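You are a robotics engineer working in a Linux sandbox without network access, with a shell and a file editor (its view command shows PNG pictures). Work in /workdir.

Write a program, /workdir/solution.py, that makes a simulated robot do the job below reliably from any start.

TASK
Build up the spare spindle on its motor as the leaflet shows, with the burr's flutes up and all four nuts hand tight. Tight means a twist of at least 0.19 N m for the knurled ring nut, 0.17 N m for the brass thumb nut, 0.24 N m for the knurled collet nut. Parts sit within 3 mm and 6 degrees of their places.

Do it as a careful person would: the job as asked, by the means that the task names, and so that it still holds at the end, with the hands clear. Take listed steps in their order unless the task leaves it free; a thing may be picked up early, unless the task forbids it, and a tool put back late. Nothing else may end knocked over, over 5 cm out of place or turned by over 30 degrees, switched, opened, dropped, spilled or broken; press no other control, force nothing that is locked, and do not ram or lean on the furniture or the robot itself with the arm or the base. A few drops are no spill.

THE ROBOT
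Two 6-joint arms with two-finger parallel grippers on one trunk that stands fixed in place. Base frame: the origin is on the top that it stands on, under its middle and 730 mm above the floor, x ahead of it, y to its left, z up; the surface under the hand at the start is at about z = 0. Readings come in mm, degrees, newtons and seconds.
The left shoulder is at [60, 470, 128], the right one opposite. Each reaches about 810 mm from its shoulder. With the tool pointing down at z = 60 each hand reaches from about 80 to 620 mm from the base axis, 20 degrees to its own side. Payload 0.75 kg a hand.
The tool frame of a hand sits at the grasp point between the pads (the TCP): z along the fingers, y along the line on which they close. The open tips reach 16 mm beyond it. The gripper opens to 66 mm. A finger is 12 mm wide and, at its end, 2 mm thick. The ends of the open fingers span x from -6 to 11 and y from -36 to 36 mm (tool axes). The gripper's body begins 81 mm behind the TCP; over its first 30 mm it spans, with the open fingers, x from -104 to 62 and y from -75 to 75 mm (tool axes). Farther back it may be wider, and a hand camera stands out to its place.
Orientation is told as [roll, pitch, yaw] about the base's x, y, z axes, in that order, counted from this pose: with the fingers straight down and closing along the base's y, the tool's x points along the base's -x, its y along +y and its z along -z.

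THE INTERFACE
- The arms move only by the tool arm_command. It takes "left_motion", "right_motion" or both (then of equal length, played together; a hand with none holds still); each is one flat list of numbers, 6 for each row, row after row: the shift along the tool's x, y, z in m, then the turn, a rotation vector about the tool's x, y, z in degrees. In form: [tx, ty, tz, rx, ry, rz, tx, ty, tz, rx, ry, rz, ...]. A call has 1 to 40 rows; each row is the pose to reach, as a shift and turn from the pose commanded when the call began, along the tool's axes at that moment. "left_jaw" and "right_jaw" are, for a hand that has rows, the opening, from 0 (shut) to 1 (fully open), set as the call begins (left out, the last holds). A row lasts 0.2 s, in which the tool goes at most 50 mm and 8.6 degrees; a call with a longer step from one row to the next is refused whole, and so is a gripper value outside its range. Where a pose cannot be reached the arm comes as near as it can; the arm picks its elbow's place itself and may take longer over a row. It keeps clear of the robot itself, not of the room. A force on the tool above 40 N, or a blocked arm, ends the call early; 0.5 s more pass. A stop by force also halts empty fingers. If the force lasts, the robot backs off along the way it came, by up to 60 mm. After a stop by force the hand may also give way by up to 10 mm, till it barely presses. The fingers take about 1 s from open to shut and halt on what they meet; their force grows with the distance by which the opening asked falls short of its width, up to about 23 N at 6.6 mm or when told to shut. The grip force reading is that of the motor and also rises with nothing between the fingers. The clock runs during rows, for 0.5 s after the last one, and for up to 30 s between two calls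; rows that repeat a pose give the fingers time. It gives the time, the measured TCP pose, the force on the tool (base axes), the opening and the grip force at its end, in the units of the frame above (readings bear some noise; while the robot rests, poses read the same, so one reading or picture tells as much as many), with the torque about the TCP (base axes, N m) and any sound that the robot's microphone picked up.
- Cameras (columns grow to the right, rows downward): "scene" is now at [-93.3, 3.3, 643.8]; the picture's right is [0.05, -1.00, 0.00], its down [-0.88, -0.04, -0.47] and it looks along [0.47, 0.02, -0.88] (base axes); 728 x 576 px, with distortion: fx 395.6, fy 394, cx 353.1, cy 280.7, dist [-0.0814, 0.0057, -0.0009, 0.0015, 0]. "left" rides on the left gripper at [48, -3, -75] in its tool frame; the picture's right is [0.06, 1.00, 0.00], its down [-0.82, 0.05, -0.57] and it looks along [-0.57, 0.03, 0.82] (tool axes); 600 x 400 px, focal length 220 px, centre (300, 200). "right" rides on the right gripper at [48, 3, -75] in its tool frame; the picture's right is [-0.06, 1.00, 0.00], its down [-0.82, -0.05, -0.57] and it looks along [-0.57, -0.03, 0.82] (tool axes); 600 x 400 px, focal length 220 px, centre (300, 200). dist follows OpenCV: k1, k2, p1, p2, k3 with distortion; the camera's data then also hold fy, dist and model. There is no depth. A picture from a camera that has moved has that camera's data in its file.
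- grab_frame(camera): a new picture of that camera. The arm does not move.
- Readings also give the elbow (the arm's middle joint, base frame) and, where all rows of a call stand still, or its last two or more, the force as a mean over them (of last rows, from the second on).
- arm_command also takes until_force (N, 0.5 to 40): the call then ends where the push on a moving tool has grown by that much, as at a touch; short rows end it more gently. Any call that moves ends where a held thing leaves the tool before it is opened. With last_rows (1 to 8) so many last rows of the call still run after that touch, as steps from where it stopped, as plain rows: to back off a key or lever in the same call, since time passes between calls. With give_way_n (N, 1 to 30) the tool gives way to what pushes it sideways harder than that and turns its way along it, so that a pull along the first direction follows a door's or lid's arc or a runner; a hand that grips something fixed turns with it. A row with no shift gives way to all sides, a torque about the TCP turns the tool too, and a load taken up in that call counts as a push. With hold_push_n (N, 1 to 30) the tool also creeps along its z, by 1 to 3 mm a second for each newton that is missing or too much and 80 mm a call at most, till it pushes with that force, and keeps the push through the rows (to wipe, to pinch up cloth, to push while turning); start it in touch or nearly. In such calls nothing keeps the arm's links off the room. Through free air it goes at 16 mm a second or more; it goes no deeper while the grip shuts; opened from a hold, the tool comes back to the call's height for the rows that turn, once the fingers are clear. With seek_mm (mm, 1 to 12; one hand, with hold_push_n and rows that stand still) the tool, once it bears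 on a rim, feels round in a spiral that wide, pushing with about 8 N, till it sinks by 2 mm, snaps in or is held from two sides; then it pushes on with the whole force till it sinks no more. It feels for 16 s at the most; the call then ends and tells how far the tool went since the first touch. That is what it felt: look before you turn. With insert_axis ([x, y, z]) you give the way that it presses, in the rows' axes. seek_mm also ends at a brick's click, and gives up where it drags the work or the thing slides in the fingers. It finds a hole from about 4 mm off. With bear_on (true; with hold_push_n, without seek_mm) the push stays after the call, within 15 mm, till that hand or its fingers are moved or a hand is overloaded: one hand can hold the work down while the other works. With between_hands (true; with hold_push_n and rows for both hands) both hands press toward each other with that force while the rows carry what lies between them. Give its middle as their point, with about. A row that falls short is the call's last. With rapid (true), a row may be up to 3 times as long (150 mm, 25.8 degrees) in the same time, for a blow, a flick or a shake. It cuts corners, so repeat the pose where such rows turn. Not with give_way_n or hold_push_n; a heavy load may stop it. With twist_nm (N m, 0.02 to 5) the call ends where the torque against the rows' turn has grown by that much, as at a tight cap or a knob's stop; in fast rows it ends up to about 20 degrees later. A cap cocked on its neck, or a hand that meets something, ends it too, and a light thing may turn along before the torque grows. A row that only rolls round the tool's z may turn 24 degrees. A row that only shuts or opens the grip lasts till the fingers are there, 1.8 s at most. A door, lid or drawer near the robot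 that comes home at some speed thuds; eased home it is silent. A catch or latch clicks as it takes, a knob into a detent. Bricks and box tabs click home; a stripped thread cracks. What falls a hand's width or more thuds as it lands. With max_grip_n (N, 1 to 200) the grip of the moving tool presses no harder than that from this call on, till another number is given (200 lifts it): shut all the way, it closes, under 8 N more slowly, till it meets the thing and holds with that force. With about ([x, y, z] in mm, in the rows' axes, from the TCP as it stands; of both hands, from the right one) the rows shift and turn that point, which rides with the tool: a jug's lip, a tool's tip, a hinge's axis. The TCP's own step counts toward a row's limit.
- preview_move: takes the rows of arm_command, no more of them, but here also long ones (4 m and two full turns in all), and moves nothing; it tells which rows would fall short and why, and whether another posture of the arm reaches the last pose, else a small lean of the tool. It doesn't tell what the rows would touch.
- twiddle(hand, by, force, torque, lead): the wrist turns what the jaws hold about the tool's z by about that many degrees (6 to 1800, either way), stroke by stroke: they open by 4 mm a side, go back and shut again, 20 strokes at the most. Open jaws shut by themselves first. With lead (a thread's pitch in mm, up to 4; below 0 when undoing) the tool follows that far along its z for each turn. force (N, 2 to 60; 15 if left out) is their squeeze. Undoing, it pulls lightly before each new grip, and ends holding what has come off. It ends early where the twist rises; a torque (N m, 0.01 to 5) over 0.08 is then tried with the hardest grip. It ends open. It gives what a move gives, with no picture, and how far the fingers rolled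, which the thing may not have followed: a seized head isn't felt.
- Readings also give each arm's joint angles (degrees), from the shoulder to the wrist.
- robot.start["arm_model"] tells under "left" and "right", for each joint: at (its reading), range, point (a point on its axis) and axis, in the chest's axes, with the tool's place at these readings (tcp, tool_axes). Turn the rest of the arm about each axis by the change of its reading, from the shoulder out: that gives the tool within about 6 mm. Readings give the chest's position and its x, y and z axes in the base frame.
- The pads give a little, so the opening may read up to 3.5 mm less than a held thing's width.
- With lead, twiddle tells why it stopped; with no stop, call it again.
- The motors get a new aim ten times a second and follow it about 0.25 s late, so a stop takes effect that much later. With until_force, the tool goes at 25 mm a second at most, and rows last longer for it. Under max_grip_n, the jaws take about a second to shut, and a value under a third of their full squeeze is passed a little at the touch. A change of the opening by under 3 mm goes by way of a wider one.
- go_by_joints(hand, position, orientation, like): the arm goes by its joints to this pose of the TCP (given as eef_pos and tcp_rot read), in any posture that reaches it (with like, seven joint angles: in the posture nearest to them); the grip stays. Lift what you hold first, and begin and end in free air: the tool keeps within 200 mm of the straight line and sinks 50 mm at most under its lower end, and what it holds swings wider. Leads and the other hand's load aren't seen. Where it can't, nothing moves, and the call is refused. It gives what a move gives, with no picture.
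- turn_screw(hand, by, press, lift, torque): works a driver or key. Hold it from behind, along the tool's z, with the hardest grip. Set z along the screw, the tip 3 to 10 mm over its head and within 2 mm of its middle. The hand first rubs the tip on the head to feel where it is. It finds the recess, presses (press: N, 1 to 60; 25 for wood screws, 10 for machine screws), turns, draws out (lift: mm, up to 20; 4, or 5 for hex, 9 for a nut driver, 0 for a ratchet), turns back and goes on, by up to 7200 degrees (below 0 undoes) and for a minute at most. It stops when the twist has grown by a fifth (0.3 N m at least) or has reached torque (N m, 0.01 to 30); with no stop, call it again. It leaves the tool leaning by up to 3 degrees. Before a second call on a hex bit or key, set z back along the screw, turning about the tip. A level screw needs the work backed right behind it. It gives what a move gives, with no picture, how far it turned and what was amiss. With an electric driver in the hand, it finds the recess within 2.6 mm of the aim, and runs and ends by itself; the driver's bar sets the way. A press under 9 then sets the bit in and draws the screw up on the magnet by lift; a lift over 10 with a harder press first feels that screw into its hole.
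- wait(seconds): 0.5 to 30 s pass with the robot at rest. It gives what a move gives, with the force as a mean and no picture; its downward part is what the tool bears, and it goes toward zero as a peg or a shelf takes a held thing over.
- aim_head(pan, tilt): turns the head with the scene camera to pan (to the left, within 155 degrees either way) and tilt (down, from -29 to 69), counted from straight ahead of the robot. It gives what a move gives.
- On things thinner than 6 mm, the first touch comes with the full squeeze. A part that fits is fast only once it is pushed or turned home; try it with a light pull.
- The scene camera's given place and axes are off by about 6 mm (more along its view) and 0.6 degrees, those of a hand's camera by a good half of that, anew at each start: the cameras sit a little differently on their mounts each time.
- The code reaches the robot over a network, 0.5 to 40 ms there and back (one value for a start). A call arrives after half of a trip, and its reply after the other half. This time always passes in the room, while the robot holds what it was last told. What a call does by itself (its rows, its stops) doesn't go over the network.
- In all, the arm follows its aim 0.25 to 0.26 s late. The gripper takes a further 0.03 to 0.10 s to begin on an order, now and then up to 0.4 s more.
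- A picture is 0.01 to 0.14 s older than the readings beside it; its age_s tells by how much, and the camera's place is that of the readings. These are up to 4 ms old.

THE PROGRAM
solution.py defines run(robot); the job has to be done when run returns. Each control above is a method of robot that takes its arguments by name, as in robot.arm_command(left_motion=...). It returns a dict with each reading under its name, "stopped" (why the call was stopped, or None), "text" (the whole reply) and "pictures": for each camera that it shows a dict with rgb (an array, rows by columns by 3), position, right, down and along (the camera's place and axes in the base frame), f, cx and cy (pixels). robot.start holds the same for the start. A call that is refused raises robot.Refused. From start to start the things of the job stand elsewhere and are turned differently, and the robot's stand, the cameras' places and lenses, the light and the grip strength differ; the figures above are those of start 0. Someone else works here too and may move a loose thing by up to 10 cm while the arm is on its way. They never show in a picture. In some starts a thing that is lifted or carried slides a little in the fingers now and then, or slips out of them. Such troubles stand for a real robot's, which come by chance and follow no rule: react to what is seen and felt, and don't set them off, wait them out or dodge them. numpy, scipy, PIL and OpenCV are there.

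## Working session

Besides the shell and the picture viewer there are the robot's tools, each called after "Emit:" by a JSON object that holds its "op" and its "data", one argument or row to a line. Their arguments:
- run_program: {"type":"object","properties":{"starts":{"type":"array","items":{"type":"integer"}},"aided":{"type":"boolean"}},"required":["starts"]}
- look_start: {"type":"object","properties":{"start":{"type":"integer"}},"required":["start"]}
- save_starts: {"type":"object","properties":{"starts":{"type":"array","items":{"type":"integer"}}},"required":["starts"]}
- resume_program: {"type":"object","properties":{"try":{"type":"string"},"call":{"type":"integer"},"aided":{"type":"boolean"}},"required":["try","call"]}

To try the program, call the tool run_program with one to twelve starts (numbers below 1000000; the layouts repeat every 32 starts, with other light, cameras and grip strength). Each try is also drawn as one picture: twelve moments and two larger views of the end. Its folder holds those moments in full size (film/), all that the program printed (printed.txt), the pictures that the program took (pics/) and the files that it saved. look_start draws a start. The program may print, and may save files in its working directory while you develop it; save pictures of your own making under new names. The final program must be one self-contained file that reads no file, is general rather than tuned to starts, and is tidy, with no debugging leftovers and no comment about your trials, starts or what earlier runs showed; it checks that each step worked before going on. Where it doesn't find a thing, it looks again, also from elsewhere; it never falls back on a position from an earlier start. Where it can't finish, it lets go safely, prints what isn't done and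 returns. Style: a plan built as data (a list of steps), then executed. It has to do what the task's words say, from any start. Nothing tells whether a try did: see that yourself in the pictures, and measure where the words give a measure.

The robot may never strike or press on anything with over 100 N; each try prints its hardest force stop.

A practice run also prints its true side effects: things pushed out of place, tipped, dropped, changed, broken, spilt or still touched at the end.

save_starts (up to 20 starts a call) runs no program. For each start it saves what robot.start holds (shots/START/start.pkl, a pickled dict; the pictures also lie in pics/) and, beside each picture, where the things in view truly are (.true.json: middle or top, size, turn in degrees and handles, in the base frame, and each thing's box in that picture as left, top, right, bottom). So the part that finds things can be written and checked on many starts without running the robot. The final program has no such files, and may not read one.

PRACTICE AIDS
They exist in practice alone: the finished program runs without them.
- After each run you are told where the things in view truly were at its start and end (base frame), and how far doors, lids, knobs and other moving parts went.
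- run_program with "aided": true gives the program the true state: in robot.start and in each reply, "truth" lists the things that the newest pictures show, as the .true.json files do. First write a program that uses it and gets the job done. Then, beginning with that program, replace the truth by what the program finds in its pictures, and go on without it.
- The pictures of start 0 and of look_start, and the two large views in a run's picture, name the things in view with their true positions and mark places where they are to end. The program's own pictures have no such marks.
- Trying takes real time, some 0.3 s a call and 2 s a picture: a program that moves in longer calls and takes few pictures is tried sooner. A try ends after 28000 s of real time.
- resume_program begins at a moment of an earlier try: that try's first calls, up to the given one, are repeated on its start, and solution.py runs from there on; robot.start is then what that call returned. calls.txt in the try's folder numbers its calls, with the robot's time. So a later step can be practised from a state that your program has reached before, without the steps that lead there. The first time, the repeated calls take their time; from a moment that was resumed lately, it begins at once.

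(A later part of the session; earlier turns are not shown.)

```bash
cd /workdir; cat dev/h_grip.py; cat dev/plantest.py; cat dev/why.py
```

```text
from g_find import *

# ---------------------------------------------------------------- choosing a grip

BACK_OFF = 50.0           # from where the open hand looks at what it is about to take
LIFT = 26.0
SPARES = (14.0, 7.0)      # by which the jaws open wider than a part: as a rule, and in a tight spot
REACHES = (6, 4.5, 3, 1.5, 0, -1.5, -3)
FLIP = pose(ry(180))


def pinch(spin, lean, height, reach):
    """The tool's pose in a part's frame; the fingertips reach so far past the part's axis."""
    return facing(spin, lean, (0, 0, height)) @ shift(-min(2.0, abs(lean) / 10), 0, reach - TIP)


def bite(kind, hold):
    """How far the pads reach past the axis of a part that is held so; a round part squirts out of a shallow pinch."""
    x, _, z = carry(hold, np.outer(np.arange(0.5, kind.shape.high[2]), UP)).T
    return TIP - z[np.abs(x - 1) < 5].min()


def opening_for(kind, spare=SPARES[0]):
    return min(JAW, kind.width + spare)


def strain(arm, T):
    """How awkward a tool pose is for an arm; infinite out of its reach."""
    q = arm.rough_joints(T)
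    room = joint_room(q)
    if room < 3:
        return np.inf
    return (max(0, 42 - q[2]) / 7 + max(0, q[2] - 140) / 8 + max(0, 35 - q[4]) / 8 + max(0, 12 - room) / 8
            + abs(q[3]) / 45 + abs(q[5]) / 200 + max(0, abs(q[5]) - 100) / 20)


@dataclass
class Place:
    """Where a part is to go, straight down from above. Heights are those of its foot."""
    at: tuple
    seat: float               # where it comes to rest
    ledges: tuple = ()        # where it may catch on its way, from the top down
    guide: float = 0.0        # the height on the part that has to be led best
    wiggle: float = 0.0       # by which it is turned to and fro if it keeps catching
    turns: range = range(0, 360, 10)      # by which it may be turned about its axis
    stance: np.ndarray = field(default_factory=lambda: np.eye(3))
    cost: float = 0.0
    base: Body = None         # what the place is on, if that may be pushed about

    def pose(self, spin=0.0, height=None):
        """The pose of a part there, on its seat or at another height."""
        T = pose(self.stance @ rz(spin), (*self.at, self.seat if height is None else height))
        return self.base.T @ T if self.base else T

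    @property
    def top(self):
        return max(self.ledges, default=self.seat)


@dataclass
class Grip:
    """A way to take a part and to bring it to a place."""
    arm: Arm
    take: np.ndarray          # the tool's pose as it takes the part
    opening: float
    hold: np.ndarray          # the part's pose in the tool's frame
    place: Place
    spin: float               # of the part at its place
    cost: float
    taken: bool = False       # the part has been lifted with it


def ways_to_put(arm, kind, hold, place):
    """The spins of a held part at a place that the arm can reach, each after its cost."""
    found = []
    for spin in place.turns:
        tool = place.pose(spin) @ inv(hold)
        if tool[2, 2] < 0 and (abs(tool[2, 1]) < 0.09 or not kind.round or place.stance[2, 2] > 0.7):
            found.append((max(strain(arm, tool), 0.8 * strain(arm, shift(z=place.top - place.seat + 16) @ tool)), spin))
    return [entry for entry in found if entry[0] < np.inf]


def best_put(arm, kind, hold, places, obstacles):
    """For a part that is held so, the best (cost, place, spin); None if there is no room at any."""
    best, gaps = None, (kind.width, opening_for(kind))
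    ways = [(cost + place.cost, place, spin) for place in places for cost, spin in ways_to_put(arm, kind, hold, place)]
    for cost, place, spin in sorted(ways, key=lambda entry: entry[0])[:60]:
        if best and cost > best[0]:
            break
        tool = place.pose(spin, place.seat + 0.5) @ inv(hold)
        tips, rest = hand_room(arm, tool, gaps, obstacles)
        if tips > 0.8 and rest > 3:
            cost += max(0, 2.5 - tips) + max(0, 10 - rest) / 2
            if best is None or cost < best[0]:
                cost += max(0, 3 - hand_room(arm, tool @ shift(z=-40), gaps[1:], obstacles)[1])
            if best is None or cost < best[0]:
                best = cost, place, spin
    return best


def pinches(part, arms, leans):
    """All pinches of a part that an arm can reach, as (cost, arm, the part's pose, spin, lean, height)."""
    kind, found = part.kind, []
    for T in [part.T] + [part.T @ shift(z=kind.shape.high[2]) @ FLIP] * kind.either_way:
        up = T[2, :3]
        first = heading(up) if norm(up[:2]) > 0.05 else 0 if not kind.round else -heading(T[:3, 0])
        for spin, lean in itertools.product(first + np.arange(0, 360, 15), leans):
            R = T[:3, :3] @ facing(spin, lean)[:3, :3]
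            if R[2, 2] > -0.35 or abs(R[2, 1]) > 0.45:
                continue
            for arm, (rank, height) in itertools.product(arms, enumerate(kind.heights)):
                tool = T @ pinch(spin, lean, height, 4)
                if (cost := strain(arm, tool)) < np.inf:
                    cost = (max(cost, strain(arm, tool @ shift(z=-BACK_OFF)) - 1, strain(arm, shift(z=LIFT) @ tool) - 1)
                            + leans[lean] + 0.4 * rank
                            + 8 * abs(R[2, 1]) + 3.4 * (1 + R[2, 2]))
                    found.append((cost, arm, T, spin, lean, height))
    return sorted((entry for entry in found if entry[0] < np.inf), key=lambda entry: entry[0])


def choose_grip(part, places, arms, bodies, leans, shunned=(), spare=SPARES[0]):
    """The best way to bring a part to one of the places in one go, or None. Tool poses that failed are shunned."""
    kind, best, puts = part.kind, None, {}
    gaps, obstacles, itself = (kind.width, opening_for(kind, spare)), Obstacles(bodies), Obstacles([part])
    least = min((place.cost for place in places), default=None)
    for cost, arm, T, spin, lean, height in pinches(part, arms, leans) if places else ():
        if best and cost + least + 0.5 > best.cost:
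            break
        for reach in REACHES:
            hold = inv(pinch(spin, lean, height, reach))
            take = T @ inv(hold)
            key = arm.hand, lean, height, reach, round(spin) * (not kind.round)
            if puts.get(key, True) is None:
                continue
            if min(itself.room(cloud, take, 3) for cloud in hand_clouds(kind.width + 6)) < 2.0:
                continue
            tips, rest = hand_room(arm, take, gaps, obstacles)
            if rest < 1.5 and reach == REACHES[0] and hand_room(arm, take @ shift(z=-9), gaps, obstacles)[1] < 3:
                break
            if tips < 1.0 or rest < 3 or min(hand_room(arm, take @ shift(z=-BACK_OFF), (JAW,), obstacles)) < 5:
                continue
            if min(min(hand_room(arm, take @ shift(z=-back), gaps[1:], obstacles)) for back in (12, 28)) < 1.0:
                continue
            if key not in puts:
                puts[key] = best_put(arm, kind, inv(pinch(spin * (not kind.round), lean, height, reach)), places, obstacles)
            if puts[key]:
                total = cost + puts[key][0] + (REACHES[0] - reach) / 4 + max(0, 1.8 - tips) + max(0, 10 - rest) / 2
                total += 2 * max(0, 3 - bite(kind, hold))
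                total += sum(max(0, 6 - norm(between(take, other)) / 10) for other in shunned)
                if best is None or total < best.cost:
                    if arm.refuses(take):
                        break
                    best = Grip(arm, take, gaps[1], hold, puts[key][1], puts[key][2] - spin * kind.round, total)
                if tips > 1.8:
                    break
    return best


def free_spots(kind, arms, bodies, count):
    """Level spots with room for a part and a hand, first those that suit all of these arms."""
    obstacles, found, size = Obstacles(bodies), [], kind.shape.radius
    round_it = np.concatenate([r * level(np.arange(0, 360, 20)) for r in (0, size / 2, size + 10, size + 26)])
    spots_ = PLACES[30:-30:8, 50:-50:8].reshape(-1, 3)
    for part in (body for body in bodies if isinstance(body, Part)):
        spots_ = spots_[norm((spots_ - part.middle)[:, :2], axis=1) > size + part.shape.radius + 12]
    for at in spots_:
        if at[2] <= MAT and downhill(at[:2], size + 8) is None and obstacles.distance(at + 7 * UP + round_it).min() > 6:
            strains = [min(strain(arm, facing(heading(at - arm.foot[:3, 3]), lean, at + 25 * UP)) + lean / 25
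                           for lean in (0, 25)) for arm in arms]
            crowding = max(0, 110 - obstacles.distance(at + [115 * UP])[0]) / 12
            found.append((np.minimum(strains, 7).sum() + crowding + (at[2] < MAT), at[:2]))
    chosen = []
    for _, xy in sorted(found, key=lambda entry: entry[0]):
        if len(chosen) < count and all(norm(xy - other) > 70 for other in chosen):
            chosen.append(xy)
    return chosen


def standing_places(kind, arms, bodies):
    """Places for a part on its foot: some for both arms, and one that is handy for each."""
    spots_ = free_spots(kind, arms, bodies, 4) + [xy for arm in arms for xy in free_spots(kind, [arm], bodies, 1)]
    return [Place(tuple(xy), ground(xy[None])[0]) for xy in spots_]


def lying_places(kind, arms, bodies):
    """Places for a part on its side, with either end towards an arm, which can then stand it up."""
    places = []
    for arm in arms:
        for xy, end in itertools.product(free_spots(kind, [arm], bodies, 3), (0,) if kind.either_way else (0, 180)):
            azimuth = heading(arm.foot[:2, 3] - xy) + end
            T = rested(kind.shape, tipped(azimuth, kind.lying) @ rz(azimuth), xy)
            places.append(Place(tuple(T[:2, 3]), T[2, 3], turns=range(0, 360, 10 if kind.round else 180), stance=T[:3, :3]))
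    return places


EASY_LEANS = {lean: (abs(lean - 20) / 30) ** 2 for lean in range(-20, 71, 10)}
WIDE_LEANS = EASY_LEANS | {lean: -lean / 15 for lean in range(-60, -29, 10)}
ALL_LEANS = {lean: abs(abs(lean) - 90) / 60 for lean in range(-150, 151, 10) if abs(lean) > 35}
DETOUR = 5.0              # the cost of putting a part down on the way


def cheapest(*grips):
    return min(filter(None, grips), key=lambda grip: grip.cost, default=None)


def plan_grip(part, place, leans, arms, bodies, shunned=()):
    """The next grip that gets a part to its place: straight there, or first to where it can be taken better."""
    kind = part.kind

    def direct(part, *more):
        return choose_grip(part, [place], arms, bodies, leans, *more)

    def standing_up(part, *more):
        return choose_grip(part, stops, arms, bodies, WIDE_LEANS, *more)

    def priced(places, *ways):
        """Those places from which the part can go on, with what that costs."""
        for stop in places:
            onward = cheapest(*(way(Part(kind, stop.pose())) for way in ways))
            stop.cost = DETOUR + onward.cost if onward else np.inf
        return [stop for stop in places if stop.cost < np.inf]

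    stops = sides = None
    for spare in SPARES:
        best = direct(part, shunned, spare)
        if not best or best.cost > 10:
            stops = stops or priced(standing_places(kind, arms, bodies), direct)
            best = cheapest(best, standing_up(part, shunned, spare))
        if part.T[2, 2] < 0.9 and (not best or best.cost > 14):
            sides = sides or priced(lying_places(kind, arms, bodies), direct, standing_up)
            best = cheapest(best, choose_grip(part, sides, arms, bodies, ALL_LEANS, shunned, spare))
        if best:
            return best
    return None
import os,sys;sys.path.insert(0,'/workdir/dev');os.chdir('/tmp')
from devtools import *
from truth import things
def fake(s):
    L,m=things(s);stand=shift(-m[0],-m[1]);arms=[]
    for h in HANDS:
        a=Arm.__new__(Arm);a.hand=h;a.root=a.foot=stand@pose(p=SHOULDERS[h]);a.errors=np.zeros(len(DOUBT));a.drift=np.eye(4);a.gap=66;a.lens=LENSES[h];a.load=None;a.refuses=lambda T,a=a:norm((a.root-T)[:2,3])<150;a.q=RESTS[h];arms.append(a)
    f=f'/workdir/dev/layouts/{s}.pkl';K={k.name:k for k in KINDS}
    if not os.path.exists(f):
        st=pickle.load(open(f'/workdir/shots/{s}/start.pkl','rb'));p=st['pictures']['scene'];v=View(p,camera_of(p));v.camera=inv(find_motor(v))@v.camera
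        foot=find_leaflet(v);P=[]
        for t in L:
            k=K.get(t['name']);xy=t['p'][:2]
            if not k:continue
            if t['tilt']<3 or t['tilt']>177:R=rz(t['yaw']+90)@ry(t['tilt'])
            elif t['tilt']<80:R=tipped(downhill(xy,k.shape.radius+5) or 0,t['tilt'])@rz(t['yaw']+90)
            else:R=locate(k,[v],xy,3,[]).T[:3,:3];R=tipped(heading(R[:,2]),k.lying)@rz(heading(R[:,2]))
            T=rested(k.shape,R,xy) if k is not BURR else shift(*BURR_HOLE,MAT)
            if 3<t['tilt']<80:T[2,3]+=t['p'][2]-carry(T,k.shape.middle)[2]
            P.append((k.name,T))
        os.makedirs('/workdir/dev/layouts',exist_ok=True);pickle.dump((foot,P),open(f,'wb'))
    foot,P=pickle.load(open(f,'rb'))
    return stand,arms,[Part(K[n],T) for n,T in P],[Body(SHEET,foot@SHEET_LEAN),Body(SHEET_FOOT,foot)]
if __name__=='__main__':
  for s in map(int,sys.argv[1:]):
    stand,arms,P,LF=fake(s);t0=time.time();out=[]
    for st in PLAN:
        k=st.kind;C=[p for p in P if p.kind is k and not p.fitted]
        if not C:print('  missing',k.name);P.append(Part(k,st.place.pose()));P[-1].fitted=True;continue
        p=max(C,key=lambda p:p.middle[1]*np.sign(st.place.at[1]+.5));line=f'  {k.name:20}{p.middle[:2].round()} {round(p.tilt)}';n=0;worst=0
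        for n in range(5*(p.tilt>40 or 'LYING' not in os.environ)):
            B=[Body(RIG,np.eye(4))]+fixtures(stand)+LF+[o for o in P if o is not p]
            g=plan_grip(p,st.place,st.leans,arms,B)
            if not g:line+=' NONE';worst=99;break
            z=g.hold[:3,2];worst=max(worst,g.cost)
            line+=f" | {g.arm.hand[0]} c{g.cost:.1f} b{bite(k,g.hold):.1f} lean {np.degrees(np.arctan2(-z[0],-z[2])):.0f} world {angle(g.take[:3,2],-UP):.0f} q{g.arm.joints(g.take)[2:5].round().astype(int)}"+('' if g.place is st.place else f" to {np.round(g.place.at)} {angle(g.place.stance[:,2],UP):.0f}")
            a=g.arm;a.load=None;a.gap=66;a.q=RESTS[a.hand];q1=a.joints(g.take@shift(z=-BACK_OFF))
            try:
                t1=time.time();route(a,q1,B+[p]);a.q=a.joints(shift(z=LIFT)@g.take);a.gap=k.width;a.load=Part(k,g.hold)
                route(a,a.joints(g.place.pose(g.spin,g.place.top+18)@inv(g.hold)),B)
                if time.time()-t1>4:line+=f' SLOWROUTE {time.time()-t1:.0f}';worst=max(worst,8)
            except Trouble as e:line+=' NOROUTE'+str(a.load is not None);worst=99
            a.load=None;a.gap=66
            p.T=g.place.pose(g.spin)
            if g.place is st.place:break
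        if n or worst>7.5:print(s,line,flush=True)
        p.T=st.place.pose(0,st.thread and st.thread.home);p.fitted=True
    print('layout',s,stand[0,3],round(time.time()-t0),flush=True)
import sys
from plantest import *
import collections
def setup(s,name,near=None):
    stand,arms,P,LF=fake(s)
    for st in PLAN:
        k=st.kind;C=[p for p in P if p.kind is k and not p.fitted]
        p=max(C,key=lambda p:p.middle[1]*np.sign(st.place.at[1]+.5))
        if name in k.name and (near is None or norm(p.middle[:2]-near)<15):
            return st,p,arms,[Body(RIG,np.eye(4))]+fixtures(stand)+LF+[o for o in P if o is not p]
        p.T=st.place.pose(0,st.thread and st.thread.home);p.fitted=True
def who(b): return b.kind.name if hasattr(b,'kind') else {id(RIG):'rig',id(SHEET):'sheet',id(SHEET_FOOT):'sfoot'}.get(id(b.shape),'fix')
if __name__=='__main__':
    s=int(sys.argv[1]);st,p,arms,B=setup(s,sys.argv[2],np.array(eval(sys.argv[3])) if len(sys.argv)>3 else None)
    print(p.middle,p.tilt,[b.T[:3,3].round() for b in B[4:6]],arms[0].root[:3,3])
    L=pinches(p,arms,EASY_LEANS|ALL_LEANS);print(len(L),'pinches')
    k=p.kind;gaps=(k.width,opening_for(k));O=[Obstacles([b]) for b in B]
    for cost,arm,T,spin,lean,h in L[:int(os.environ.get('N',25))]:
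        take=T@pinch(spin,lean,h,3)
        r=np.array([hand_room(arm,take,gaps,o) for o in O]);r2=np.array([min(hand_room(arm,take@shift(z=-BACK_OFF),(JAW,),o)) for o in O])
        print(round(cost,1),arm.hand,'az',round(heading(-take[:3,0])),'lean',lean,arm.rough_joints(take).round(),'tips',r[:,0].min().round(1),who(B[r[:,0].argmin()]),'rest',r[:,1].min().round(1),who(B[r[:,1].argmin()]),'back',r2.min().round(1),who(B[r2.argmin()]))
```

```bash
cd /workdir; head -c 3000 runs/028_start245/log.txt; echo; cat dev/j_work.py
```

```text
[  189]   found [(' bearing', [-224.0, 133.0, 6.0], 0, 0.92), (' bearing', [163.0, 270.0, 12.0], 16, 0.79), ('ring nut', [-41.0, -275.0, 18.0], 0, 0.71), ('ust ring', [32.0, -149.0, 17.0], 0, 0.67), ('ing burr', [95.0, -290.0, 44.0], 3, 0.68), ('s spacer', [189.0, 112.0, 8.0], 0, 0.7), ('humb nut', [-131.0, -284.0, 7.0], 0, 0.92), ('humb nut', [161.0, 20.0, 11.0], 90, 0.63), ('d shield', [-25.0, 192.0, 23.0], 0, 0.87), (' housing', [9.0, 390.0, 38.0], 0, 0.69), ('llet nut', [144.0, -270.0, 23.0], 2, 0.75), ('g collet', [-46.0, -143.0, 26.0], 0, 0.83), ('el dowel', [193.0, 23.0, 15.0], 0, 0.94), ('el dowel', [194.0, 23.0, 15.0], 0, 0.81)] unclear []
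[  189] == steel dowel (47.3, 27)
[  204]   inspect steel dowel [193.89  23.96  14.88] 0 True 0.93 19 TRUE [193.  23.  15.] tilt 0 yaw 107.0
[  210]   inspect steel dowel [193.59  24.2   14.96] 0 True 0.91 35 TRUE [193.  23.  15.] tilt 0 yaw 107.0
[  359]   inspect steel dowel [193.6   23.33  14.88] 0 True 1.0 21 TRUE [193.  23.  15.] tilt 0 yaw 107.0
[  362]   inspect steel dowel [193.26  23.77  15.17] 0 True 0.94 49 TRUE [193.  23.  15.] tilt 0 yaw 107.0
[  390]   inspect brass thumb nut [161.79  19.22  10.31] 90 True 0.69 44 TRUE [161.  20.  11.] tilt 90 yaw -96.0
[  394]   inspect brass thumb nut [161.57  20.13  10.84] 90 True 0.68 83 TRUE [161.  20.  11.] tilt 90 yaw -96.0
[  396]   grip brass thumb nut left 3.7 lean 100 [11.85  0.    8.46] to [ 76. 161.] 0 [-50.  47.  56.  10.  70. -45.] [-44.  17. 108.   3.  46.   0.]
[  399]   close 0.99 [ 0.05 -0.14  0.1  -0.84  0.19  0.  ] 0.57 TRUE [161.  20.  11.] tilt 90 yaw -96.0
[  402]   at [-0.43  0.43 -0.43 -0.09  0.01 -0.16] [-2.5, 2.6, 1.5]
[  402]   shut 20.5 [-0.53  0.33 -0.41 -0.08  0.01 -0.15]
[  407]    fits ([-0.1, -0.1, 0.5, -0.0, 0.8, -0.2], 0.64) ([-0.5, -0.2, 0.2, -0.1, -4.4, -0.4], 0.64) 1.0
[  407]    held foot [ 75.88 159.81  40.74] mid [ 81.3  154.85  40.67] 90.6 TRUE [ 81. 155.  40.] tilt 90 yaw -131.0
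[  408]    down 2.2 [-0.39 -0.46] 31.2 [1.1, -0.2, 2.0] 90.1
[  409]    down 2.5 [-0.44 -0.32] 28.7 [1.1, -0.4, 2.1] 90.1
[  410]    down 2.1 [-0.2  -0.79] 26.6 [0.6, -0.4, 1.2] 90.1
[  410]    down 2.1 [0.58 0.41] 24.5 [0.7, -1.2, 2.4] 90.3
[  411]    down 1.7 [0.69 0.12] 22.8 [-1.2, 0.9, 5.8] 90.3
[  412]    down 0.0 [0.78 0.01] 22.7 [0.4, 0.8, 8.9] 90.3
[  417]   inspect steel dowel [193.38  23.24  14.88] 0 True 0.96 16 TRUE [193.  23.  15.] tilt 0 yaw 107.0
[  420]   inspect steel dowel [193.44  23.15  14.81] 0 True 0.94 29 TRUE [193.  23.  15.] tilt 0 yaw 107.0
[  505]   inspect steel dowel [193.56  23.1   14.91] 0 True 0.96 33 TRUE [193.  23.  15.] tilt 0 yaw 107.0
[  509]   inspect steel dowel [193.2   23.46  15.1 ] 0 True 0.89 47 TRUE [193.  23.  15.] tilt 0 yaw 107.0
[  527]   inspect brass spacer [188.72 111.86   7.59] 0 True 0.77 84 TRUE [188. 112.   8.] tilt 0 yaw -8.0
[  528]   grip brass spacer left 0.7 lean 10 [ 2.56  0.   20.56] to [-183.   60.] 1 [-39.  36.  78.   2.  56.   8.] [-83.  12. 118.   1.  40.  10.]
[  531]   
from i_bench import *

# ---------------------------------------------------------------- handling parts

STROKE = 130.0            # the wrist rolls so far to either side when it turns a nut
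PADS = shift(0, 0, TIP - 4)
MOUTH = 3.6               # a slim part that stalls less than this below a ledge may hang on its chamfer
DRAG = 0.1                # a nut that takes more twist than this, in N m, has met something
SPARE_TWIST = 0.015       # a nut has to bear so much more than counts as tight
MORE_TWIST = 0.07         # and it is given so much more, if the pads hold


@dataclass
class Thread:
    pitch: float
    home: float               # the height of the nut's foot when it is tight
    twist: float              # the least that counts as tight, in N m
    clear: float              # by which the fingertips stay above the nut's foot
    slack: float              # by which that may be missed
    at_once: bool = False     # the nut is held from above and turned before it is let go


@dataclass
class Step:
    kind: Kind
    place: Place
    thread: Thread = None
    snug: bool = False        # the nut is only run down and eased again, so that it doesn't tilt what it holds

    @property
    def leans(self):
        return {0: 0.0} if self.thread and self.thread.at_once else EASY_LEANS

    def is_seated(self, part):
        if part is None or part.tilt > 6:
            return False
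        x, y, z = carry(inv(self.place.pose()), part.T[:3, 3])
        return math.hypot(x, y) < 4 and (self.thread.home - self.place.seat if self.thread else 0) - 6 < z < 2.3


def fit_held(view, tool, load, covers, ledges=()):
    """The pose of a held part, which may have slid or turned between the pads, and the share of its edges found.

    If it stands on one of the ledges, that tells its distance better than the picture does.
    """
    body, into = Body(load.shape, tool @ load.T), inv(load.T) @ PADS
    slides, options = np.array([(x, 0, z) for x in range(-4, 5) for z in range(-8, 9)], float), []
    for pivot, spin in itertools.product(range(-32, 33, 4), (0,) if load.kind.round else range(-10, 11, 5)):
        held = Body(load.shape, tool @ PADS @ pose(ry(pivot)) @ inv(into) @ pose(rz(spin)))
        steps = slides @ (inv(tool) @ held.T)[:3, :3]
        scores = evidence(held, [view], covers, np.c_[steps, 0 * steps])
        scores = scores - abs(scores.max()) * (0.02 * norm(slides, axis=1) + 0.01 * abs(pivot) + 0.005 * abs(spin))
        options.append((scores.max(), held.T @ shift(*steps[scores.argmax()])))
    fits = []
    for start, favour in ((body.T, 0.05), (max(options, key=lambda option: option[0])[1], 0.0)):
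        x, _, z, _, pivot, _ = np.abs(between(PADS, inv(tool) @ start @ into))
        in_pads = spread_of(0.5 + x / 2, 0.3, 0.7 + z / 2, 0.8, 1.5 + pivot, 1)
        spread = spread_about(in_pads, into) + spread_of(0, 0, 0, 0, 0, 4)
        found = fit(body, [view], spread, covers, (3, 3, 2, 1.5, 1.5), start, 2)
        fits.append((found.share + favour - 0.006 * pivot, found, spread))
    log('   fits', *[(between(PADS, inv(tool) @ f.T @ into).round(1).tolist(), round(f.share, 2)) for _, f, _ in fits], round(view.share, 2))  # dev
    _, found, spread = max(fits, key=lambda entry: entry[0])
    T = found.T
    for ledge in ledges:
        if abs(T[2, 3] - ledge) < 6:
            doubt, rate = np.linalg.inv(0.3 * found.sharpness + np.linalg.inv(4 * spread)), np.r_[T[2, :3], 0, 0, 0]
            T = nudged(T, doubt @ rate * (ledge - 0.3 - T[2, 3]) / (rate @ doubt @ rate + 0.6 ** 2))
    return T, found.share


def seen_in_place(view, step, covers, least):
    """The part as a picture shows it at its place, on its seat or caught above it; None if it isn't there."""
    place, options = step.place, []
    seats = np.linspace(step.thread.home if step.thread else place.seat, place.seat, 3 if step.thread else 1)
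    for z in np.r_[seats, np.arange(place.seat + 4, place.top + 5, 6)]:
        spread = spread_of(0.75, 0.75, 1.25, 2, 2, 1.5) * (1 if z in seats else 6)
        found = fit(Body(step.kind.shape, place.pose(0, z)), [view], spread, covers, (4, 3, 2, 1.5, 1.5), spacing=2)
        options.append((found.share * (found.count > 15) + 0.1 * (z in seats), found.T))
    share, T = max(options, key=lambda option: option[0])
    log('  sits', round(options[0][0], 2), round(share, 2), T[:3, 3], round(angle(T[:3, 2], UP), 1))  # dev
    keep(view, 'after', bodies=[(step.kind.name, T)])  # dev
    return Part(step.kind, T, flat=False) if share > least else None


class Fitter(Bench):
    """Takes the parts and fits them."""

    def carry_out(self, step):
        """Does one step, over again where something goes amiss, until the part is known to be in its place."""
        step, tried, troubles = replace(step, place=replace(step.place, base=self.motor)), [], []
        log('==', step.kind.name, self.now())  # dev
        begun = next((part for part in self.built()[1:] if part.kind is step.kind and step.is_seated(part)), None)
        if begun:
            begun.fitted = False
        while len(troubles) < 10:
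            try:
                offered = begun or any(grip.taken and grip.place is step.place for grip in tried)
                part = offered and (self.look_again(step) if troubles else begun) or self.put_on(step, tried)
                if step.thread:
                    part = self.do_up(step, part)
                part.T, part.fitted = step.place.pose(0, step.thread and step.thread.home), True
                return
            except (Trouble, self.robot.Refused) as trouble:
                log('  TROUBLE', trouble, self.now())  # dev
                troubles.append(trouble)
                self.recover()
                if sum(isinstance(other, Hopeless) for other in troubles) > 1:
                    break
        raise Trouble(f"the {step.kind.name} could not be fitted ({troubles[-1]})")

    def put_on(self, step, tried):
        """Seats a part, by way of the bench where it first has to be taken another way round."""
        self.settle_motor()
        for _ in range(6):
            part, shunned = self.fetchable(step.kind, step.place.at), [grip.take for grip in tried]
            grip = plan_grip(part, step.place, step.leans, self.arms.values(), self.bodies(part), shunned)
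            if grip is None:
                part, grip = self.make_room(part, shunned)
            log('  grip', part.kind.name, grip.arm.hand, round(grip.cost, 1), 'lean', round(angle(grip.hold[:3, 2], -UP)), grip.hold[:3, 3], 'to', np.round(grip.place.at), round(grip.place.stance[2, 2]), grip.arm.joints(grip.take).round(), grip.arm.joints(grip.place.pose(grip.spin) @ inv(grip.hold)).round())  # dev
            tried.append(grip)
            self.take(part, grip)
            part = self.lower(grip.arm, grip.place, grip.spin)
            if grip.place is not step.place:
                self.let_go(grip.arm, part)
                continue
            if not (step.thread and step.thread.at_once and step.is_seated(part)):
                self.let_go(grip.arm, part)
                part = self.confirm(grip.arm, step, part)
            part.T = step.place.pose()
            return part
        raise Trouble(f"the {step.kind.name} cannot be taken the right way round")

    def make_room(self, part, shunned):
        """The nearest loose neighbour of a part that cannot be taken, and a grip that brings it to a free spot."""
        for other in sorted(self.loose(), key=lambda other: norm(other.middle - part.middle)):
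            if other is not part and norm(other.middle - part.middle) < 130 and (other := self.inspect(other)):
                bodies, leans = self.bodies(other), ALL_LEANS | WIDE_LEANS
                if grip := choose_grip(other, self.parking(other.kind, bodies), self.arms.values(), bodies, leans, shunned):
                    return other, grip
        raise Hopeless(f"there is no way to take the {part.kind.name}")

    def parking(self, kind, bodies):
        places = standing_places(kind, self.arms.values(), bodies)
        for side in lying_places(kind, self.arms.values(), bodies) if kind is not SHIELD else ():
            side.cost = -3 if kind is BURR else 3
            places.append(side)
        return places

    # -- checking

    def confirm(self, arm, step, part):
        """Looks whether a part that has just been let go sits in its place; gives it as it is seen."""
        seen = seen_in_place(self.look(arm, at_motor=True), step, self.built(), 0.53)
        log('      ', true(self, part.kind, part.middle), self.now())  # dev
        self.forget(part)
        if seen is None:
            raise Lost(f"the {part.kind.name} is not on the motor")
        self.parts.append(seen)
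        if not step.is_seated(seen):
            raise Trouble(f"the {part.kind.name} does not sit right")
        return seen

    def look_again(self, step):
        """After a mishap: the part, if it sits in its place all the same."""
        there = Part(step.kind, step.place.pose())
        for arm in sorted(self.arms.values(), key=lambda arm: norm(there.middle - arm.foot[:3, 3])):
            noted = [part for part in self.loose(step.kind) if norm((part.middle - there.middle)[:2]) < 15]
            for view in self.look_at(arm, there.middle, heading(there.middle - arm.foot[:3, 3]), 30, 160, but=noted):
                seen = seen_in_place(view, step, self.built(), 0.55 if noted else 0.73)
                log('      ', true(self, there.kind, there.middle), self.now())  # dev
                self.parts = [part for part in self.parts if part not in noted] + [seen] * (seen is not None)
                return seen if step.is_seated(seen) else None
        return None

    # -- after a mishap

    def recover(self):
        """Brings the hands back to a known state: empty, open and in free air."""
        for arm in self.arms.values():
            with contextlib.suppress(Trouble):
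                if arm.load and arm.gap < arm.load.kind.width - 6:
                    arm.load = None
                if arm.load:
                    self.put_aside(arm)
                elif arm.jaw < JAW:
                    self.withdraw(arm)

    def put_aside(self, arm):
        kind = arm.load.kind
        self.lift(arm)
        way = best_put(arm, kind, arm.load.T, self.parking(kind, self.bodies()), Obstacles(self.bodies()))
        self.let_go(arm, self.lower(arm, *way[1:]) if way else Part(kind, arm.tool @ arm.load.T))

    def stand_clear(self):
        with contextlib.suppress(Trouble, self.robot.Refused):
            self.recover()
            self.rest()

    # -- taking

    def take(self, part, grip):
        arm, kind = grip.arm, part.kind
        self.go(arm, arm.joints(grip.take @ shift(z=-BACK_OFF)))
        view = self.look(arm)
        seen = refined(Part(kind, part.T, part.flat), [view], self.built(), 1.2, 2.0)
        log('  close', round(view.share, 2), between(part.T, seen.T), round(seen.share, 2), true(self, kind, part.middle))  # dev
        keep(view, 'close', bodies=[(kind.name, seen.T)])  # dev
        if seen.share < (0.38 if kind.width > 10 else 0.3):
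            self.forget(part)
            raise Lost(f"the {kind.name} is not where it was")
        turned = swing(part.T[:3, 2], seen.T[:3, 2]) if kind.round else seen.T[:3, :3] @ part.T[:3, :3].T
        take = shift(*seen.middle) @ pose(turned) @ shift(*-part.middle) @ grip.take
        part.T = seen.T
        if arm.glide(take @ shift(z=-9), jaw=grip.opening) or arm.glide(take, 4):
            raise Trouble(f"the hand met something on its way to the {kind.name}")
        arm.settle(take, 0.9, 2)
        log('  at', between(take, arm.tool), arm.force)  # dev
        arm.set_jaw(0, 2)
        log('  shut', arm.gap, between(take, arm.tool))  # dev
        if not arm.grips(kind):
            arm.set_jaw(grip.opening, 2)
            raise Trouble(f"the {kind.name} is not between the fingers")
        self.forget(part)
        arm.load = Part(kind, inv(arm.tool) @ take @ grip.hold)
        arm.load.T[1, 3], grip.taken = grip.hold[1, 3], True
        self.lift(arm)

    def lift(self, arm):
        """Draws the held part straight up, off the bench or off the motor."""
        foot = (arm.tool @ arm.load.T)[:3, 3]
        top = max(carry(body.T, body.shape.high)[2] for body in self.built())
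        rise = top + 8 - foot[2] if norm(foot[:2] - self.motor.T[:2, 3]) < 8 else 0 if foot[2] > SHAFT_TOP else LIFT
        while rise > 0 and joint_room(arm.rough_joints(shift(z=rise) @ arm.tool)) < 0:
            rise -= 3
        if rise > 0:
            arm.glide(shift(z=rise) @ arm.tool, 7)

    # -- putting

    def measure_held(self, arm, ledges=()):
        """Finds anew how the hand holds its part."""
        load = arm.load
        view = self.look(arm, between_fingers=load.kind.round)
        tool = view.camera @ inv(arm.mount)
        T, share = fit_held(view, tool, load, self.built(), ledges)
        log('   held foot', T[:3, 3], 'mid', carry(T, load.shape.middle), round(angle(T[:3, 2], UP), 1), true(self, load.kind, T[:3, 3]))  # dev
        keep(view, 'hand', bodies=[(load.kind.name, T)], prior=load.T, tool=tool)  # dev
        if share < 0.25 and not arm.grips(load.kind):
            arm.load = None
            raise Lost(f"the {load.kind.name} is not in the fingers")
        load.T = inv(tool) @ T

    def lower(self, arm, place, spin):
        """Brings the held part over a place and down to its seat, or as far as it goes; tells where it is."""
        load, planned = arm.load, arm.load.T
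        self.go(arm, arm.joints(place.pose(spin, place.top + 18) @ inv(load.T)))
        self.measure_held(arm)
        if norm(between(planned, load.T)) > 6:
            way = best_put(arm, load.kind, load.T, [place], Obstacles(self.bodies()))
            if way is None and place.ledges:
                raise Trouble(f"the {load.kind.name} has slid in the fingers")
            if way and abs(wrap(way[2] - spin)) > 12:
                spin = way[2]
            self.go(arm, arm.joints(place.pose(spin, place.top + 18) @ inv(load.T)))
            self.measure_held(arm)
        arm.glide(place.pose(spin, place.top + 11) @ inv(load.T), 5)
        slim = load.kind.width < 25
        for attempt in itertools.count():
            z = self.feel_down(arm, place, spin)
            doubtful = slim and attempt < 2 and any(ledge - z < MOUTH for ledge in place.ledges)
            if z < place.seat - 3 and place.ledges:
                self.measure_held(arm)
                x, y, z = (arm.tool @ load.T - place.pose(spin, 0))[:3, 3]
                if z < place.seat - 3.5 or math.hypot(x, y) > 3.5:
                    raise Trouble(f"the {load.kind.name} has missed its place")
            if z < place.seat + 2.2 and not doubtful:
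                break
            if z < min(place.ledges, default=np.inf) - 6 and (slim or z < place.seat + 9 or attempt > 1):
                break
            if attempt > 3 and z < place.top - 6:
                break
            if attempt > 3:
                raise Trouble(f"the {load.kind.name} does not go into its place")
            self.measure_held(arm, [ledge for ledge in place.ledges if slim and z > ledge - 1.3])
            z = (arm.tool @ load.T)[2, 3]
            if z < place.seat + 1.5 and not doubtful:
                break
            spin += place.wiggle * (0, 1, -2, 1)[attempt]
            arm.glide(place.pose(spin, z + 4) @ inv(load.T), 3, free=False)
            arm.steer(carry(load.T, (0, 0, place.guide)), carry(place.pose(spin), (0, 0, place.guide))[:2])
            log('   peck', round((arm.tool @ load.T)[2, 3], 1))  # dev
        return Part(load.kind, arm.tool @ load.T)

    @staticmethod
    def feel_down(arm, place, spin):
        """Sinks the held part, in short steps wherever it may catch, till it bears on something; tells at what height."""
        guide, xy = carry(arm.load.T, (0, 0, place.guide)), carry(place.pose(spin), (0, 0, place.guide))[:2]
        z, stalls = (arm.tool @ arm.load.T)[2, 3], 0.0
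        for _ in range(120):
            ledge = max([ledge for ledge in place.ledges if ledge < z + 4] + [place.seat])
            if z > ledge + 14 and not stalls:
                arm.glide(place.pose(spin, ledge + 9) @ inv(arm.load.T), 5, free=False, until_force=8)
            else:
                depth = np.clip(z - place.seat + 1, 1.6, 2.5) + 1.5 * math.ceil(stalls)
                arm.glide(shift(z=-depth) @ arm.steered(guide, xy), free=z > place.top + 5)
            before, z = z, (arm.tool @ arm.load.T)[2, 3]
            log('   down', round(before - z, 1), carry(arm.tool, guide)[:2] - xy, round(z, 1), arm.force, round(angle((arm.tool @ arm.load.T)[:3, 2], UP), 1))  # dev
            stalls = stalls + (1 if arm.presses else 0.4) if before - z < 0.5 else 0
            in_mouth = any(0.9 < ledge - z < MOUTH for ledge in place.ledges) and arm.load.kind.width < 10
            if stalls > (0.9 if z < place.seat + 1.5 else 3.9 if in_mouth else 1.9) or z < place.seat - 4:
                break
        return z

    def let_go(self, arm, part):
        arm.load = None
        self.parts.append(part)
        arm.set_jaw(opening_for(part.kind), 2)
        self.withdraw(arm)

    def withdraw(self, arm):
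        """Backs the empty hand away and opens it."""
        if arm.jaw == 0:
            arm.set_jaw(arm.gap + 8, 2)
        arm.glide(way_out(arm, arm.tool, 2 * round(arm.gap / 2), self.bodies()), 7, free=False)
        arm.set_jaw(JAW, 2)

    # -- nuts

    def do_up(self, step, nut):
        """Turns a seated nut down till it is tight, or snug; gives it as it then sits."""
        if arm := next((arm for arm in self.arms.values() if arm.load), None):
            arm.load = None
            self.parts.append(nut)
        else:
            arm = self.reach_for_nut(step, nut)
        done = self.screw(arm, step, nut)
        counted_home = nut.T[2, 3] < step.thread.home + 1.8
        if done and step.snug:
            self.stroke(arm, step, nut, -STROKE)
        arm.set_jaw(nut.kind.width + 7)
        arm.roll(-arm.q[5])
        self.withdraw(arm)
        if counted_home:
            self.look(arm, at_motor=True)
        else:
            nut = self.confirm(arm, step, nut)
        log('      ', true(self, nut.kind, nut.middle), self.now())  # dev
        if not done or nut.T[2, 3] > step.thread.home + 2.5:
            raise Trouble(f"the {nut.kind.name} does not get tight")
        return nut

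    def reach_for_nut(self, step, nut):
        """Brings the open hand that reaches best round a nut, pointing straight down."""
        def round_it(arm):
            at = step.place.pose(0, nut.T[2, 3] + step.thread.clear + TIP)[:3, 3]
            return facing(heading(at - arm.foot[:3, 3]), 0, at)

        self.settle_motor()
        arm = min(self.arms.values(), key=lambda arm: strain(arm, round_it(arm)))
        self.go(arm, arm.joints(way_out(arm, round_it(arm), nut.kind.width + 12, self.bodies())))
        self.look(arm)
        arm.set_jaw(nut.kind.width + 12)
        if arm.glide(round_it(arm), 6):
            raise Trouble(f"the hand met something on its way to the {nut.kind.name}")
        return arm

    def screw(self, arm, step, nut):
        """Runs a nut down with the hand that stands round it, and tightens it; tells whether it bore the twist."""
        thread, eased = step.thread, 0
        if arm.jaw == 0 and angle(arm.tool[:3, 2], -UP) < 3:
            self.turn_nut(arm, step, nut, STROKE - arm.q[5], twist_nm=DRAG)
        for _ in range(round(180 * (step.place.seat - thread.home) / thread.pitch / STROKE) + 8):
            if self.stroke(arm, step, nut, 2 * STROKE, twist_nm=DRAG) is None:
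                continue
            if not self.bears(arm, step, nut, 1.5 * DRAG if step.snug else thread.twist + SPARE_TWIST, 8):
                continue
            if nut.T[2, 3] > thread.home + 3 and eased < 1:
                eased += 1
                self.stroke(arm, step, nut, -2 * STROKE)
                continue
            if step.snug:
                return True
            self.bears(arm, step, nut, thread.twist + MORE_TWIST, 3, 20)
            if self.bears(arm, step, nut, thread.twist + SPARE_TWIST, 4):
                return True
        return False

    def bears(self, arm, step, nut, twist, strokes, degrees=32):
        """Turns a nut on slowly, in short strokes, till it bears this twist almost at once; tells whether it did."""
        for k in range(strokes):
            bound_after = self.stroke(arm, step, nut, degrees, pace=4, twist_nm=twist)
            if bound_after is None and arm.twist < 0.7 * DRAG:
                break
            if bound_after is not None and bound_after < 12 + 3 * k:
                return True
        return False

    def stroke(self, arm, step, nut, degrees, **options):
        """Grips a nut anew, with the tool on its axis and the wrist rolled back as far as needed, and turns it."""
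        arm.set_jaw(nut.kind.width + 7)
        back = np.clip(arm.q[5], max(-STROKE, -STROKE - degrees), min(STROKE, STROKE - degrees)) - arm.q[5]
        if abs(back) > 2:
            arm.roll(back)
        arm.hover(step.place.pose(0, nut.T[2, 3] + step.thread.clear)[:3, 3], step.thread.slack)
        arm.set_jaw(0)
        if not arm.grips(nut.kind):
            self.forget(nut)
            raise Lost(f"the {nut.kind.name} is not between the fingers")
        return self.turn_nut(arm, step, nut, degrees, **options)

    @staticmethod
    def turn_nut(arm, step, nut, degrees, **options):
        """Turns the nut in the jaws, on or off; tells after how many degrees it bound, if it did."""
        began, thread = arm.q[5], step.thread
        stopped = arm.roll(degrees, **options)
        turned = arm.q[5] - began
        nut.T = step.place.pose(0, np.clip(nut.T[2, 3] - thread.pitch * turned / 360, thread.home, step.place.seat))
        log('  W', options.get('twist_nm', 0), 'STOP' if stopped else 'ran', round(turned), round(nut.T[2, 3], 1), (carry(arm.tool, (0, 0, TIP)) - nut.T[:3, 3]).round(1), arm.gap, arm.twist)  # dev
        return turned if stopped else None
```

```bash
cd /workdir; cat dev/i_bench.py
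```

```text
from h_grip import *

# ---------------------------------------------------------------- the bench

RESTS = {"left": np.array([-12.0, -35.0, 112.0, 0.0, 100.0, 0.0]), "right": np.array([12.0, -35.0, 112.0, 0.0, 100.0, 0.0])}
GAZES = ((3, 55), (3, 65), (20, 50), (-15, 50))

# Views that cover the bench: (point looked at, azimuth, lean, distance).
SURVEY = {
    "left": (((0, 130, MAT), -65, -5, 330), ((-130, 200, 0), -100, -10, 260), ((40, 350, 0), -25, -10, 270),
             ((180, 220, 0), -35, 0, 250), ((150, 20, MAT), -75, 10, 250)),
    "right": (((0, -130, MAT), 65, -5, 330), ((-130, -190, 0), 100, -10, 250), ((10, -340, 0), 30, -10, 250),
              ((120, -230, MAT), 60, -10, 240), ((130, -60, MAT), 75, 10, 250))}
# The points on its own side that a hand looks at from close by when something is missing.
SWEEP = ((-110, 10), (-130, 160), (-110, 310), (20, 340), (150, 300), (20, 170), (150, 150), (150, 10))
CONVINCING = 22           # a score that no stray edges reach from close by


class Bench:
    """The robot, and what it knows of the things before it. Poses are told on the board, from the motor's place."""

    def __init__(self, robot):
        self.robot = robot
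        self.motor, self.board = Body(MOTOR, np.eye(4)), Body(KIT_BOARD, np.eye(4))
        self.motor_pushed = False                 # since it was last seen from both sides
        self.leaflet, self.parts = [], []
        self.views, self.unclear = [], []         # pictures since a part was last moved, and what they leave open
        self.phantoms = []                        # what seemed to be parts, but was none from close by
        motor = next((T for gaze in GAZES if (T := find_motor(head_view(robot, gaze))) is not None), None)
        if motor is None:
            raise Trouble("the motor is not in sight")
        stand = inv(pose(rz(heading(motor[:3, 0])), (*motor[:2, 3], 0)))
        self.fixtures = fixtures(stand)
        self.arms = {hand: Arm(robot, hand, stand) for hand in HANDS}

    def now(self): return max(arm.reply['time'] for arm in self.arms.values()), self.robot.n  # dev
    def bodies(self, *but):
        return [self.motor, self.board] + self.fixtures + self.leaflet + [part for part in self.parts if part not in but]

    def covers(self):
        """What may hide a loose part, other than loose parts."""
        return [self.motor, self.board] + self.fixtures[1:] + self.leaflet

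    def backdrop(self):
        """What has edges that could pass for those of a part."""
        return [self.motor, self.board, Body(BOLT_HEADS, self.motor.T)] + self.leaflet[:1]

    def built(self):
        return [self.motor] + [part for part in self.parts if part.fitted]

    def loose(self, kind=None):
        return [part for part in self.parts if not part.fitted and kind in (None, part.kind)]

    def forget(self, part):
        self.parts.remove(part)
        self.views, self.unclear = [], [part]

    # -- moving

    def go(self, arm, goal):
        """Takes an arm to a posture, with the other one out of its way."""
        if goal is not RESTS[arm.hand]:
            self.rest(arm)
        path = route(arm, goal, self.bodies(), 22 if len(arm.sights) > 1 else 50)
        arm.sag *= 0.4
        stopped = arm.follow(path + path[-1:] * 2, None if arm.load else JAW)
        if stopped:
            raise Trouble(f"the {arm.hand} arm was stopped on its way: {stopped}")

    def rest(self, *but):
        for arm in self.arms.values():
            if arm not in but and np.abs(arm.q - RESTS[arm.hand]).max() > 8:
                self.go(arm, RESTS[arm.hand])

    # -- looking

    def look(self, arm, between_fingers=False, at_motor=False):
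        """A picture from a hand, placed by the motor and the board in it."""
        view = arm.snap()
        covers = self.parts + ([Body(arm.load.shape, arm.tool @ arm.load.T)] if arm.load else [])
        keep_look(self, arm, view, covers)  # dev
        view.motor = self.motor_in(arm, view, covers) if at_motor else None
        if view.motor is not None and norm(between(self.motor.T, view.motor)) > 2.0:
            self.motor_pushed = True
            self.move_motor(view.motor)
        arm.sight(view, Body(Group(self.board, self.motor), np.eye(4)), covers)
        if between_fingers:
            view.unmask()
        view.discount(self.backdrop(), covers)
        return view

    def motor_in(self, arm, view, covers):
        """Where on the board a picture shows the motor, which the work may have pushed; None if it doesn't tell."""
        if len(arm.sights) < 6 or norm(view.eye - self.motor.middle) > 300:
            return None
        spread = 4 * arm.expected(view)[1]
        board = fit(self.board, [view], spread, covers + [self.motor], (3, 2, 1.5), spacing=4)
        if board.share < 0.75 or board.count < 90:
            return None
        motor, pushed = Body(MOTOR, board.T @ self.motor.T), spread_of(5, 5, 0.01, 0.01, 0.01, 3)
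        spread = np.linalg.inv(np.linalg.inv(spread) + board.sharpness)
        steps = np.array([(x, y, 0, 0, 0, a) for x in range(-12, 13) for y in range(-12, 13) for a in range(-8, 9)])
        afar = nudged(motor.T, steps[edge_scores(motor, [view], steps, covers, 6).argmax()])
        near, far = (fit(motor, [view], spread + pushed, covers, (3, 2, 1.5, 1.5), start, 4) for start in (motor.T, afar))
        found = far if far.share > near.share + 0.1 else near
        if found.count < 135 or found.share < 0.48:
            return None
        spread = spread + np.linalg.inv(0.3 * found.sharpness + np.linalg.inv(100 * (spread + pushed)))
        x, y, *_, yaw = pushed @ np.linalg.solve(pushed + spread, between(motor.T, found.T))
        return self.motor.T @ pose(rz(yaw), (x, y, 0))

    def move_motor(self, T):
        move = T @ inv(self.motor.T)
        for body in self.built():
            body.T = move @ body.T
        log('  MOTOR', between(np.eye(4), self.motor.T)[[0, 1, 5]], true(self, Kind('spindle motor', *[0] * 5), np.zeros(3)))  # dev

    def look_round_motor(self, height, lean):
        target = self.motor.T[:3, 3] + height * UP
        return [view for arm, swerve in itertools.product(self.arms.values(), (-30, 30))
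                for view in self.look_at(arm, target, heading(-arm.foot[:3, 3]) + swerve, lean, 210)]

    def settle_motor(self):
        """Finds the place of a motor that has been pushed, from both sides."""
        views = self.look_round_motor(70, 25) if self.motor_pushed else []
        if steps := [between(self.motor.T, view.motor) for view in views if view.motor is not None]:
            self.move_motor(nudged(self.motor.T, np.mean(steps, 0)))
        self.motor_pushed = False

    def look_over(self, gaze):
        """Adds a picture from the head."""
        self.rest()
        view = head_view(self.robot, gaze)
        if (motor := find_motor(view)) is not None:
            view.camera = inv(motor) @ view.camera
            if not self.leaflet and (foot := find_leaflet(view)) is not None:
                self.leaflet = [Body(SHEET, foot @ SHEET_LEAN), Body(SHEET_FOOT, foot)]
            view.discount(self.backdrop())
            self.views.append(view)
            keep(view, 'head')  # dev

    def look_at(self, arm, target, azimuth, lean, distance, margin=24.0, but=()):
        """Adds a picture from a hand; none if the hand cannot get there."""
        target, margin = np.array(target, float), margin if arm.sights else 70
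        goal = viewpoint(arm, target, self.bodies(*but), azimuth, lean, distance, margin)
        if goal is None:
            return []
        try:
            self.go(arm, goal)
        except Trouble:
            log('  NO VIEW', __import__('sys').exc_info()[1])  # dev
            return []
        self.views.append(self.look(arm, at_motor=target[2] > 60 and norm(target[:2]) < 60))
        keep(self.views[-1], 'survey' if distance > 235 else 'near', at=target)  # dev
        return self.views[-1:]

    def nearer_arm(self, point):
        return min(self.arms.values(), key=lambda arm: norm(point - arm.foot[:3, 3]))

    def survey(self, swerve=0):
        for hand in HANDS:
            for target, azimuth, lean, distance in SURVEY[hand]:
                self.look_at(self.arms[hand], target, azimuth + swerve, lean, distance, 30)

    def sweep(self, arm, swerve):
        """Looks over an arm's side from close by; from higher up while the housing, the tallest part, is missing."""
        side, distance = np.sign(arm.foot[1, 3]), 190 if any(part.kind is HOUSING for part in self.parts) else 235
        for x, y in SWEEP:
            target = np.array([x, side * y, MAT])
            self.look_at(arm, target, heading(target - arm.foot[:3, 3]) + side * swerve, 10, distance, 40)

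    def note_parts(self):
        found, self.unclear = search(self.views, self.covers(), self.parts, self.phantoms)
        self.parts += found
        log('  found', [(p.kind.name[-8:], p.middle.round().tolist(), round(p.tilt), round(p.share, 2)) for p in found], 'unclear', [(p.kind.name[-8:], p.middle.round().tolist(), round(p.score)) for p in self.unclear])  # dev

    def take_stock(self):
        """Finds the leaflet and the parts."""
        for gaze in GAZES:
            if not self.leaflet:
                self.look_over(gaze)
        self.survey()
        self.fixtures = fixtures(np.mean([arm.foot @ inv(arm.shoulder) for arm in self.arms.values()], 0))
        self.note_parts()
        for kind in KINDS:
            with contextlib.suppress(Trouble):
                self.seek(kind, kind.count, (0,))

    def seek(self, kind, count, swerves=(0, -40)):
        """Looks further and further afield until so many loose parts of a kind are known."""
        def enough():
            self.note_parts()
            guesses = []
            for guess in self.unclear:
                if guess.kind is kind and all(norm(guess.middle - other.middle) > 20 for other in guesses):
                    guesses.append(guess)
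            for guess in guesses[:3]:
                if len(self.loose(kind)) < count and not any(guess.meets(part) for part in self.parts):
                    self.inspect(guess)
            return len(self.loose(kind)) >= count

        if len(self.loose(kind)) >= count:
            return
        for last in [part for part in self.unclear if part.kind is kind and not self.views]:
            arm = self.nearer_arm(last.middle)
            self.look_at(arm, last.middle, heading(last.middle - arm.foot[:3, 3]), -10, 300)
            if enough():
                return
        for gaze, swerve in zip(GAZES, swerves):
            if swerve or len(self.views) < 8:
                self.views, self.phantoms = [], [] if swerve else self.phantoms
                self.look_over(gaze)
                self.survey(swerve)
                self.parts = [part for part in self.parts if part.fitted]
            if enough():
                return
            for hand in reversed(HANDS):
                self.sweep(self.arms[hand], 35 + 1.5 * swerve)
                if enough():
                    return
            if part := self.fallen_on_motor(kind):
                self.parts.append(part)
                return
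        raise Hopeless(f"the {kind.name} is nowhere to be seen")

    def fallen_on_motor(self, kind):
        """A part of this kind that lies somewhere on top of the motor, or None."""
        built, views = self.built(), self.look_round_motor(130, 5)
        for view in views:
            view.discount(built)
        options = [locate(kind, near, at[:2], 10, built, floor=at[2])
                   for at in perches(built) if (near := nearest_views(views, at[:2], built, floor=at[2]))]
        log('  perched', *[(p.middle.round(), round(p.tilt), round(p.share, 2), round(p.score)) for p in sorted(options, key=lambda p: -p.score)[:3]], true(self, kind, np.array([0, 0, 150])))  # dev
        options = [part for part in options if part.share > 0.5 and part.score > CONVINCING
                   and not any(map(part.meets, built))]
        return max(options, key=lambda part: part.score, default=None)

    def inspect(self, part):
        """Looks closely at a part, from two sides unless it plainly stands upright; None if it isn't there."""
        arm, views, found = self.nearer_arm(part.middle), [], part
        azimuth, covers = heading(part.middle - arm.foot[:3, 3]), self.covers() + [p for p in self.parts if p is not part]
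        props = Obstacles([body for body in covers if body is not self.board])
        kinds = next(clue.kinds for clue in CLUES if part.kind in clue.kinds)
        kinds = [kind for kind in kinds if kind is part.kind or sum(p.kind is kind for p in self.parts) < kind.count]
        for swerve, lean in ((0, 25), (80, 0), (-80, 0)):
            views += self.look_at(arm, found.middle, azimuth + swerve, lean, 115 + 1.5 * part.shape.radius, but=[part])
            if views:
                askew = len(views) > 1 and found.share < SURE and props.distance(found.middle[None])[0] < found.shape.radius
                options = [locate(kind, views, part.middle[:2], 8, covers, askew) for kind in kinds]
                found = max(options, key=lambda option: option.score)
                log('  inspect', found.kind.name, found.middle, round(angle(found.T[:3, 2], UP)), found.flat, round(found.share, 2), round(found.score), true(self, found.kind, found.middle))  # dev
                keep(views[-1], 'inspect', bodies=[(found.kind.name, found.T)])  # dev
                plain = found.flat and found.tilt < 3 and found.score > 2 * CONVINCING
                if found.share > SURE and found.score > CONVINCING and (plain or len(views) > 1) or found.score < 2:
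                    break
        if found.share < 0.3 or found.score < (CONVINCING if len(views) < 3 else 0.8 * CONVINCING):
            if part in self.parts:
                self.forget(part)
            self.phantoms.append(part)
            return None
        self.parts = [other for other in self.parts if other is not part] + [found]
        return found

    def fetchable(self, kind, xy):
        """A loose part of this kind, just seen from close by; of two, the one that lies to the side of xy."""
        self.seek(kind, 1)
        part = max(self.loose(kind), key=lambda part: (part.middle[2] > FLANGE, part.middle[1] * np.sign(xy[1] + 0.5)))
        if part.middle[2] > FLANGE:
            return part
        found = self.inspect(part)
        if found is None or found.kind is not kind:
            raise Lost(f"the {kind.name} is not where it was")
        return found
```

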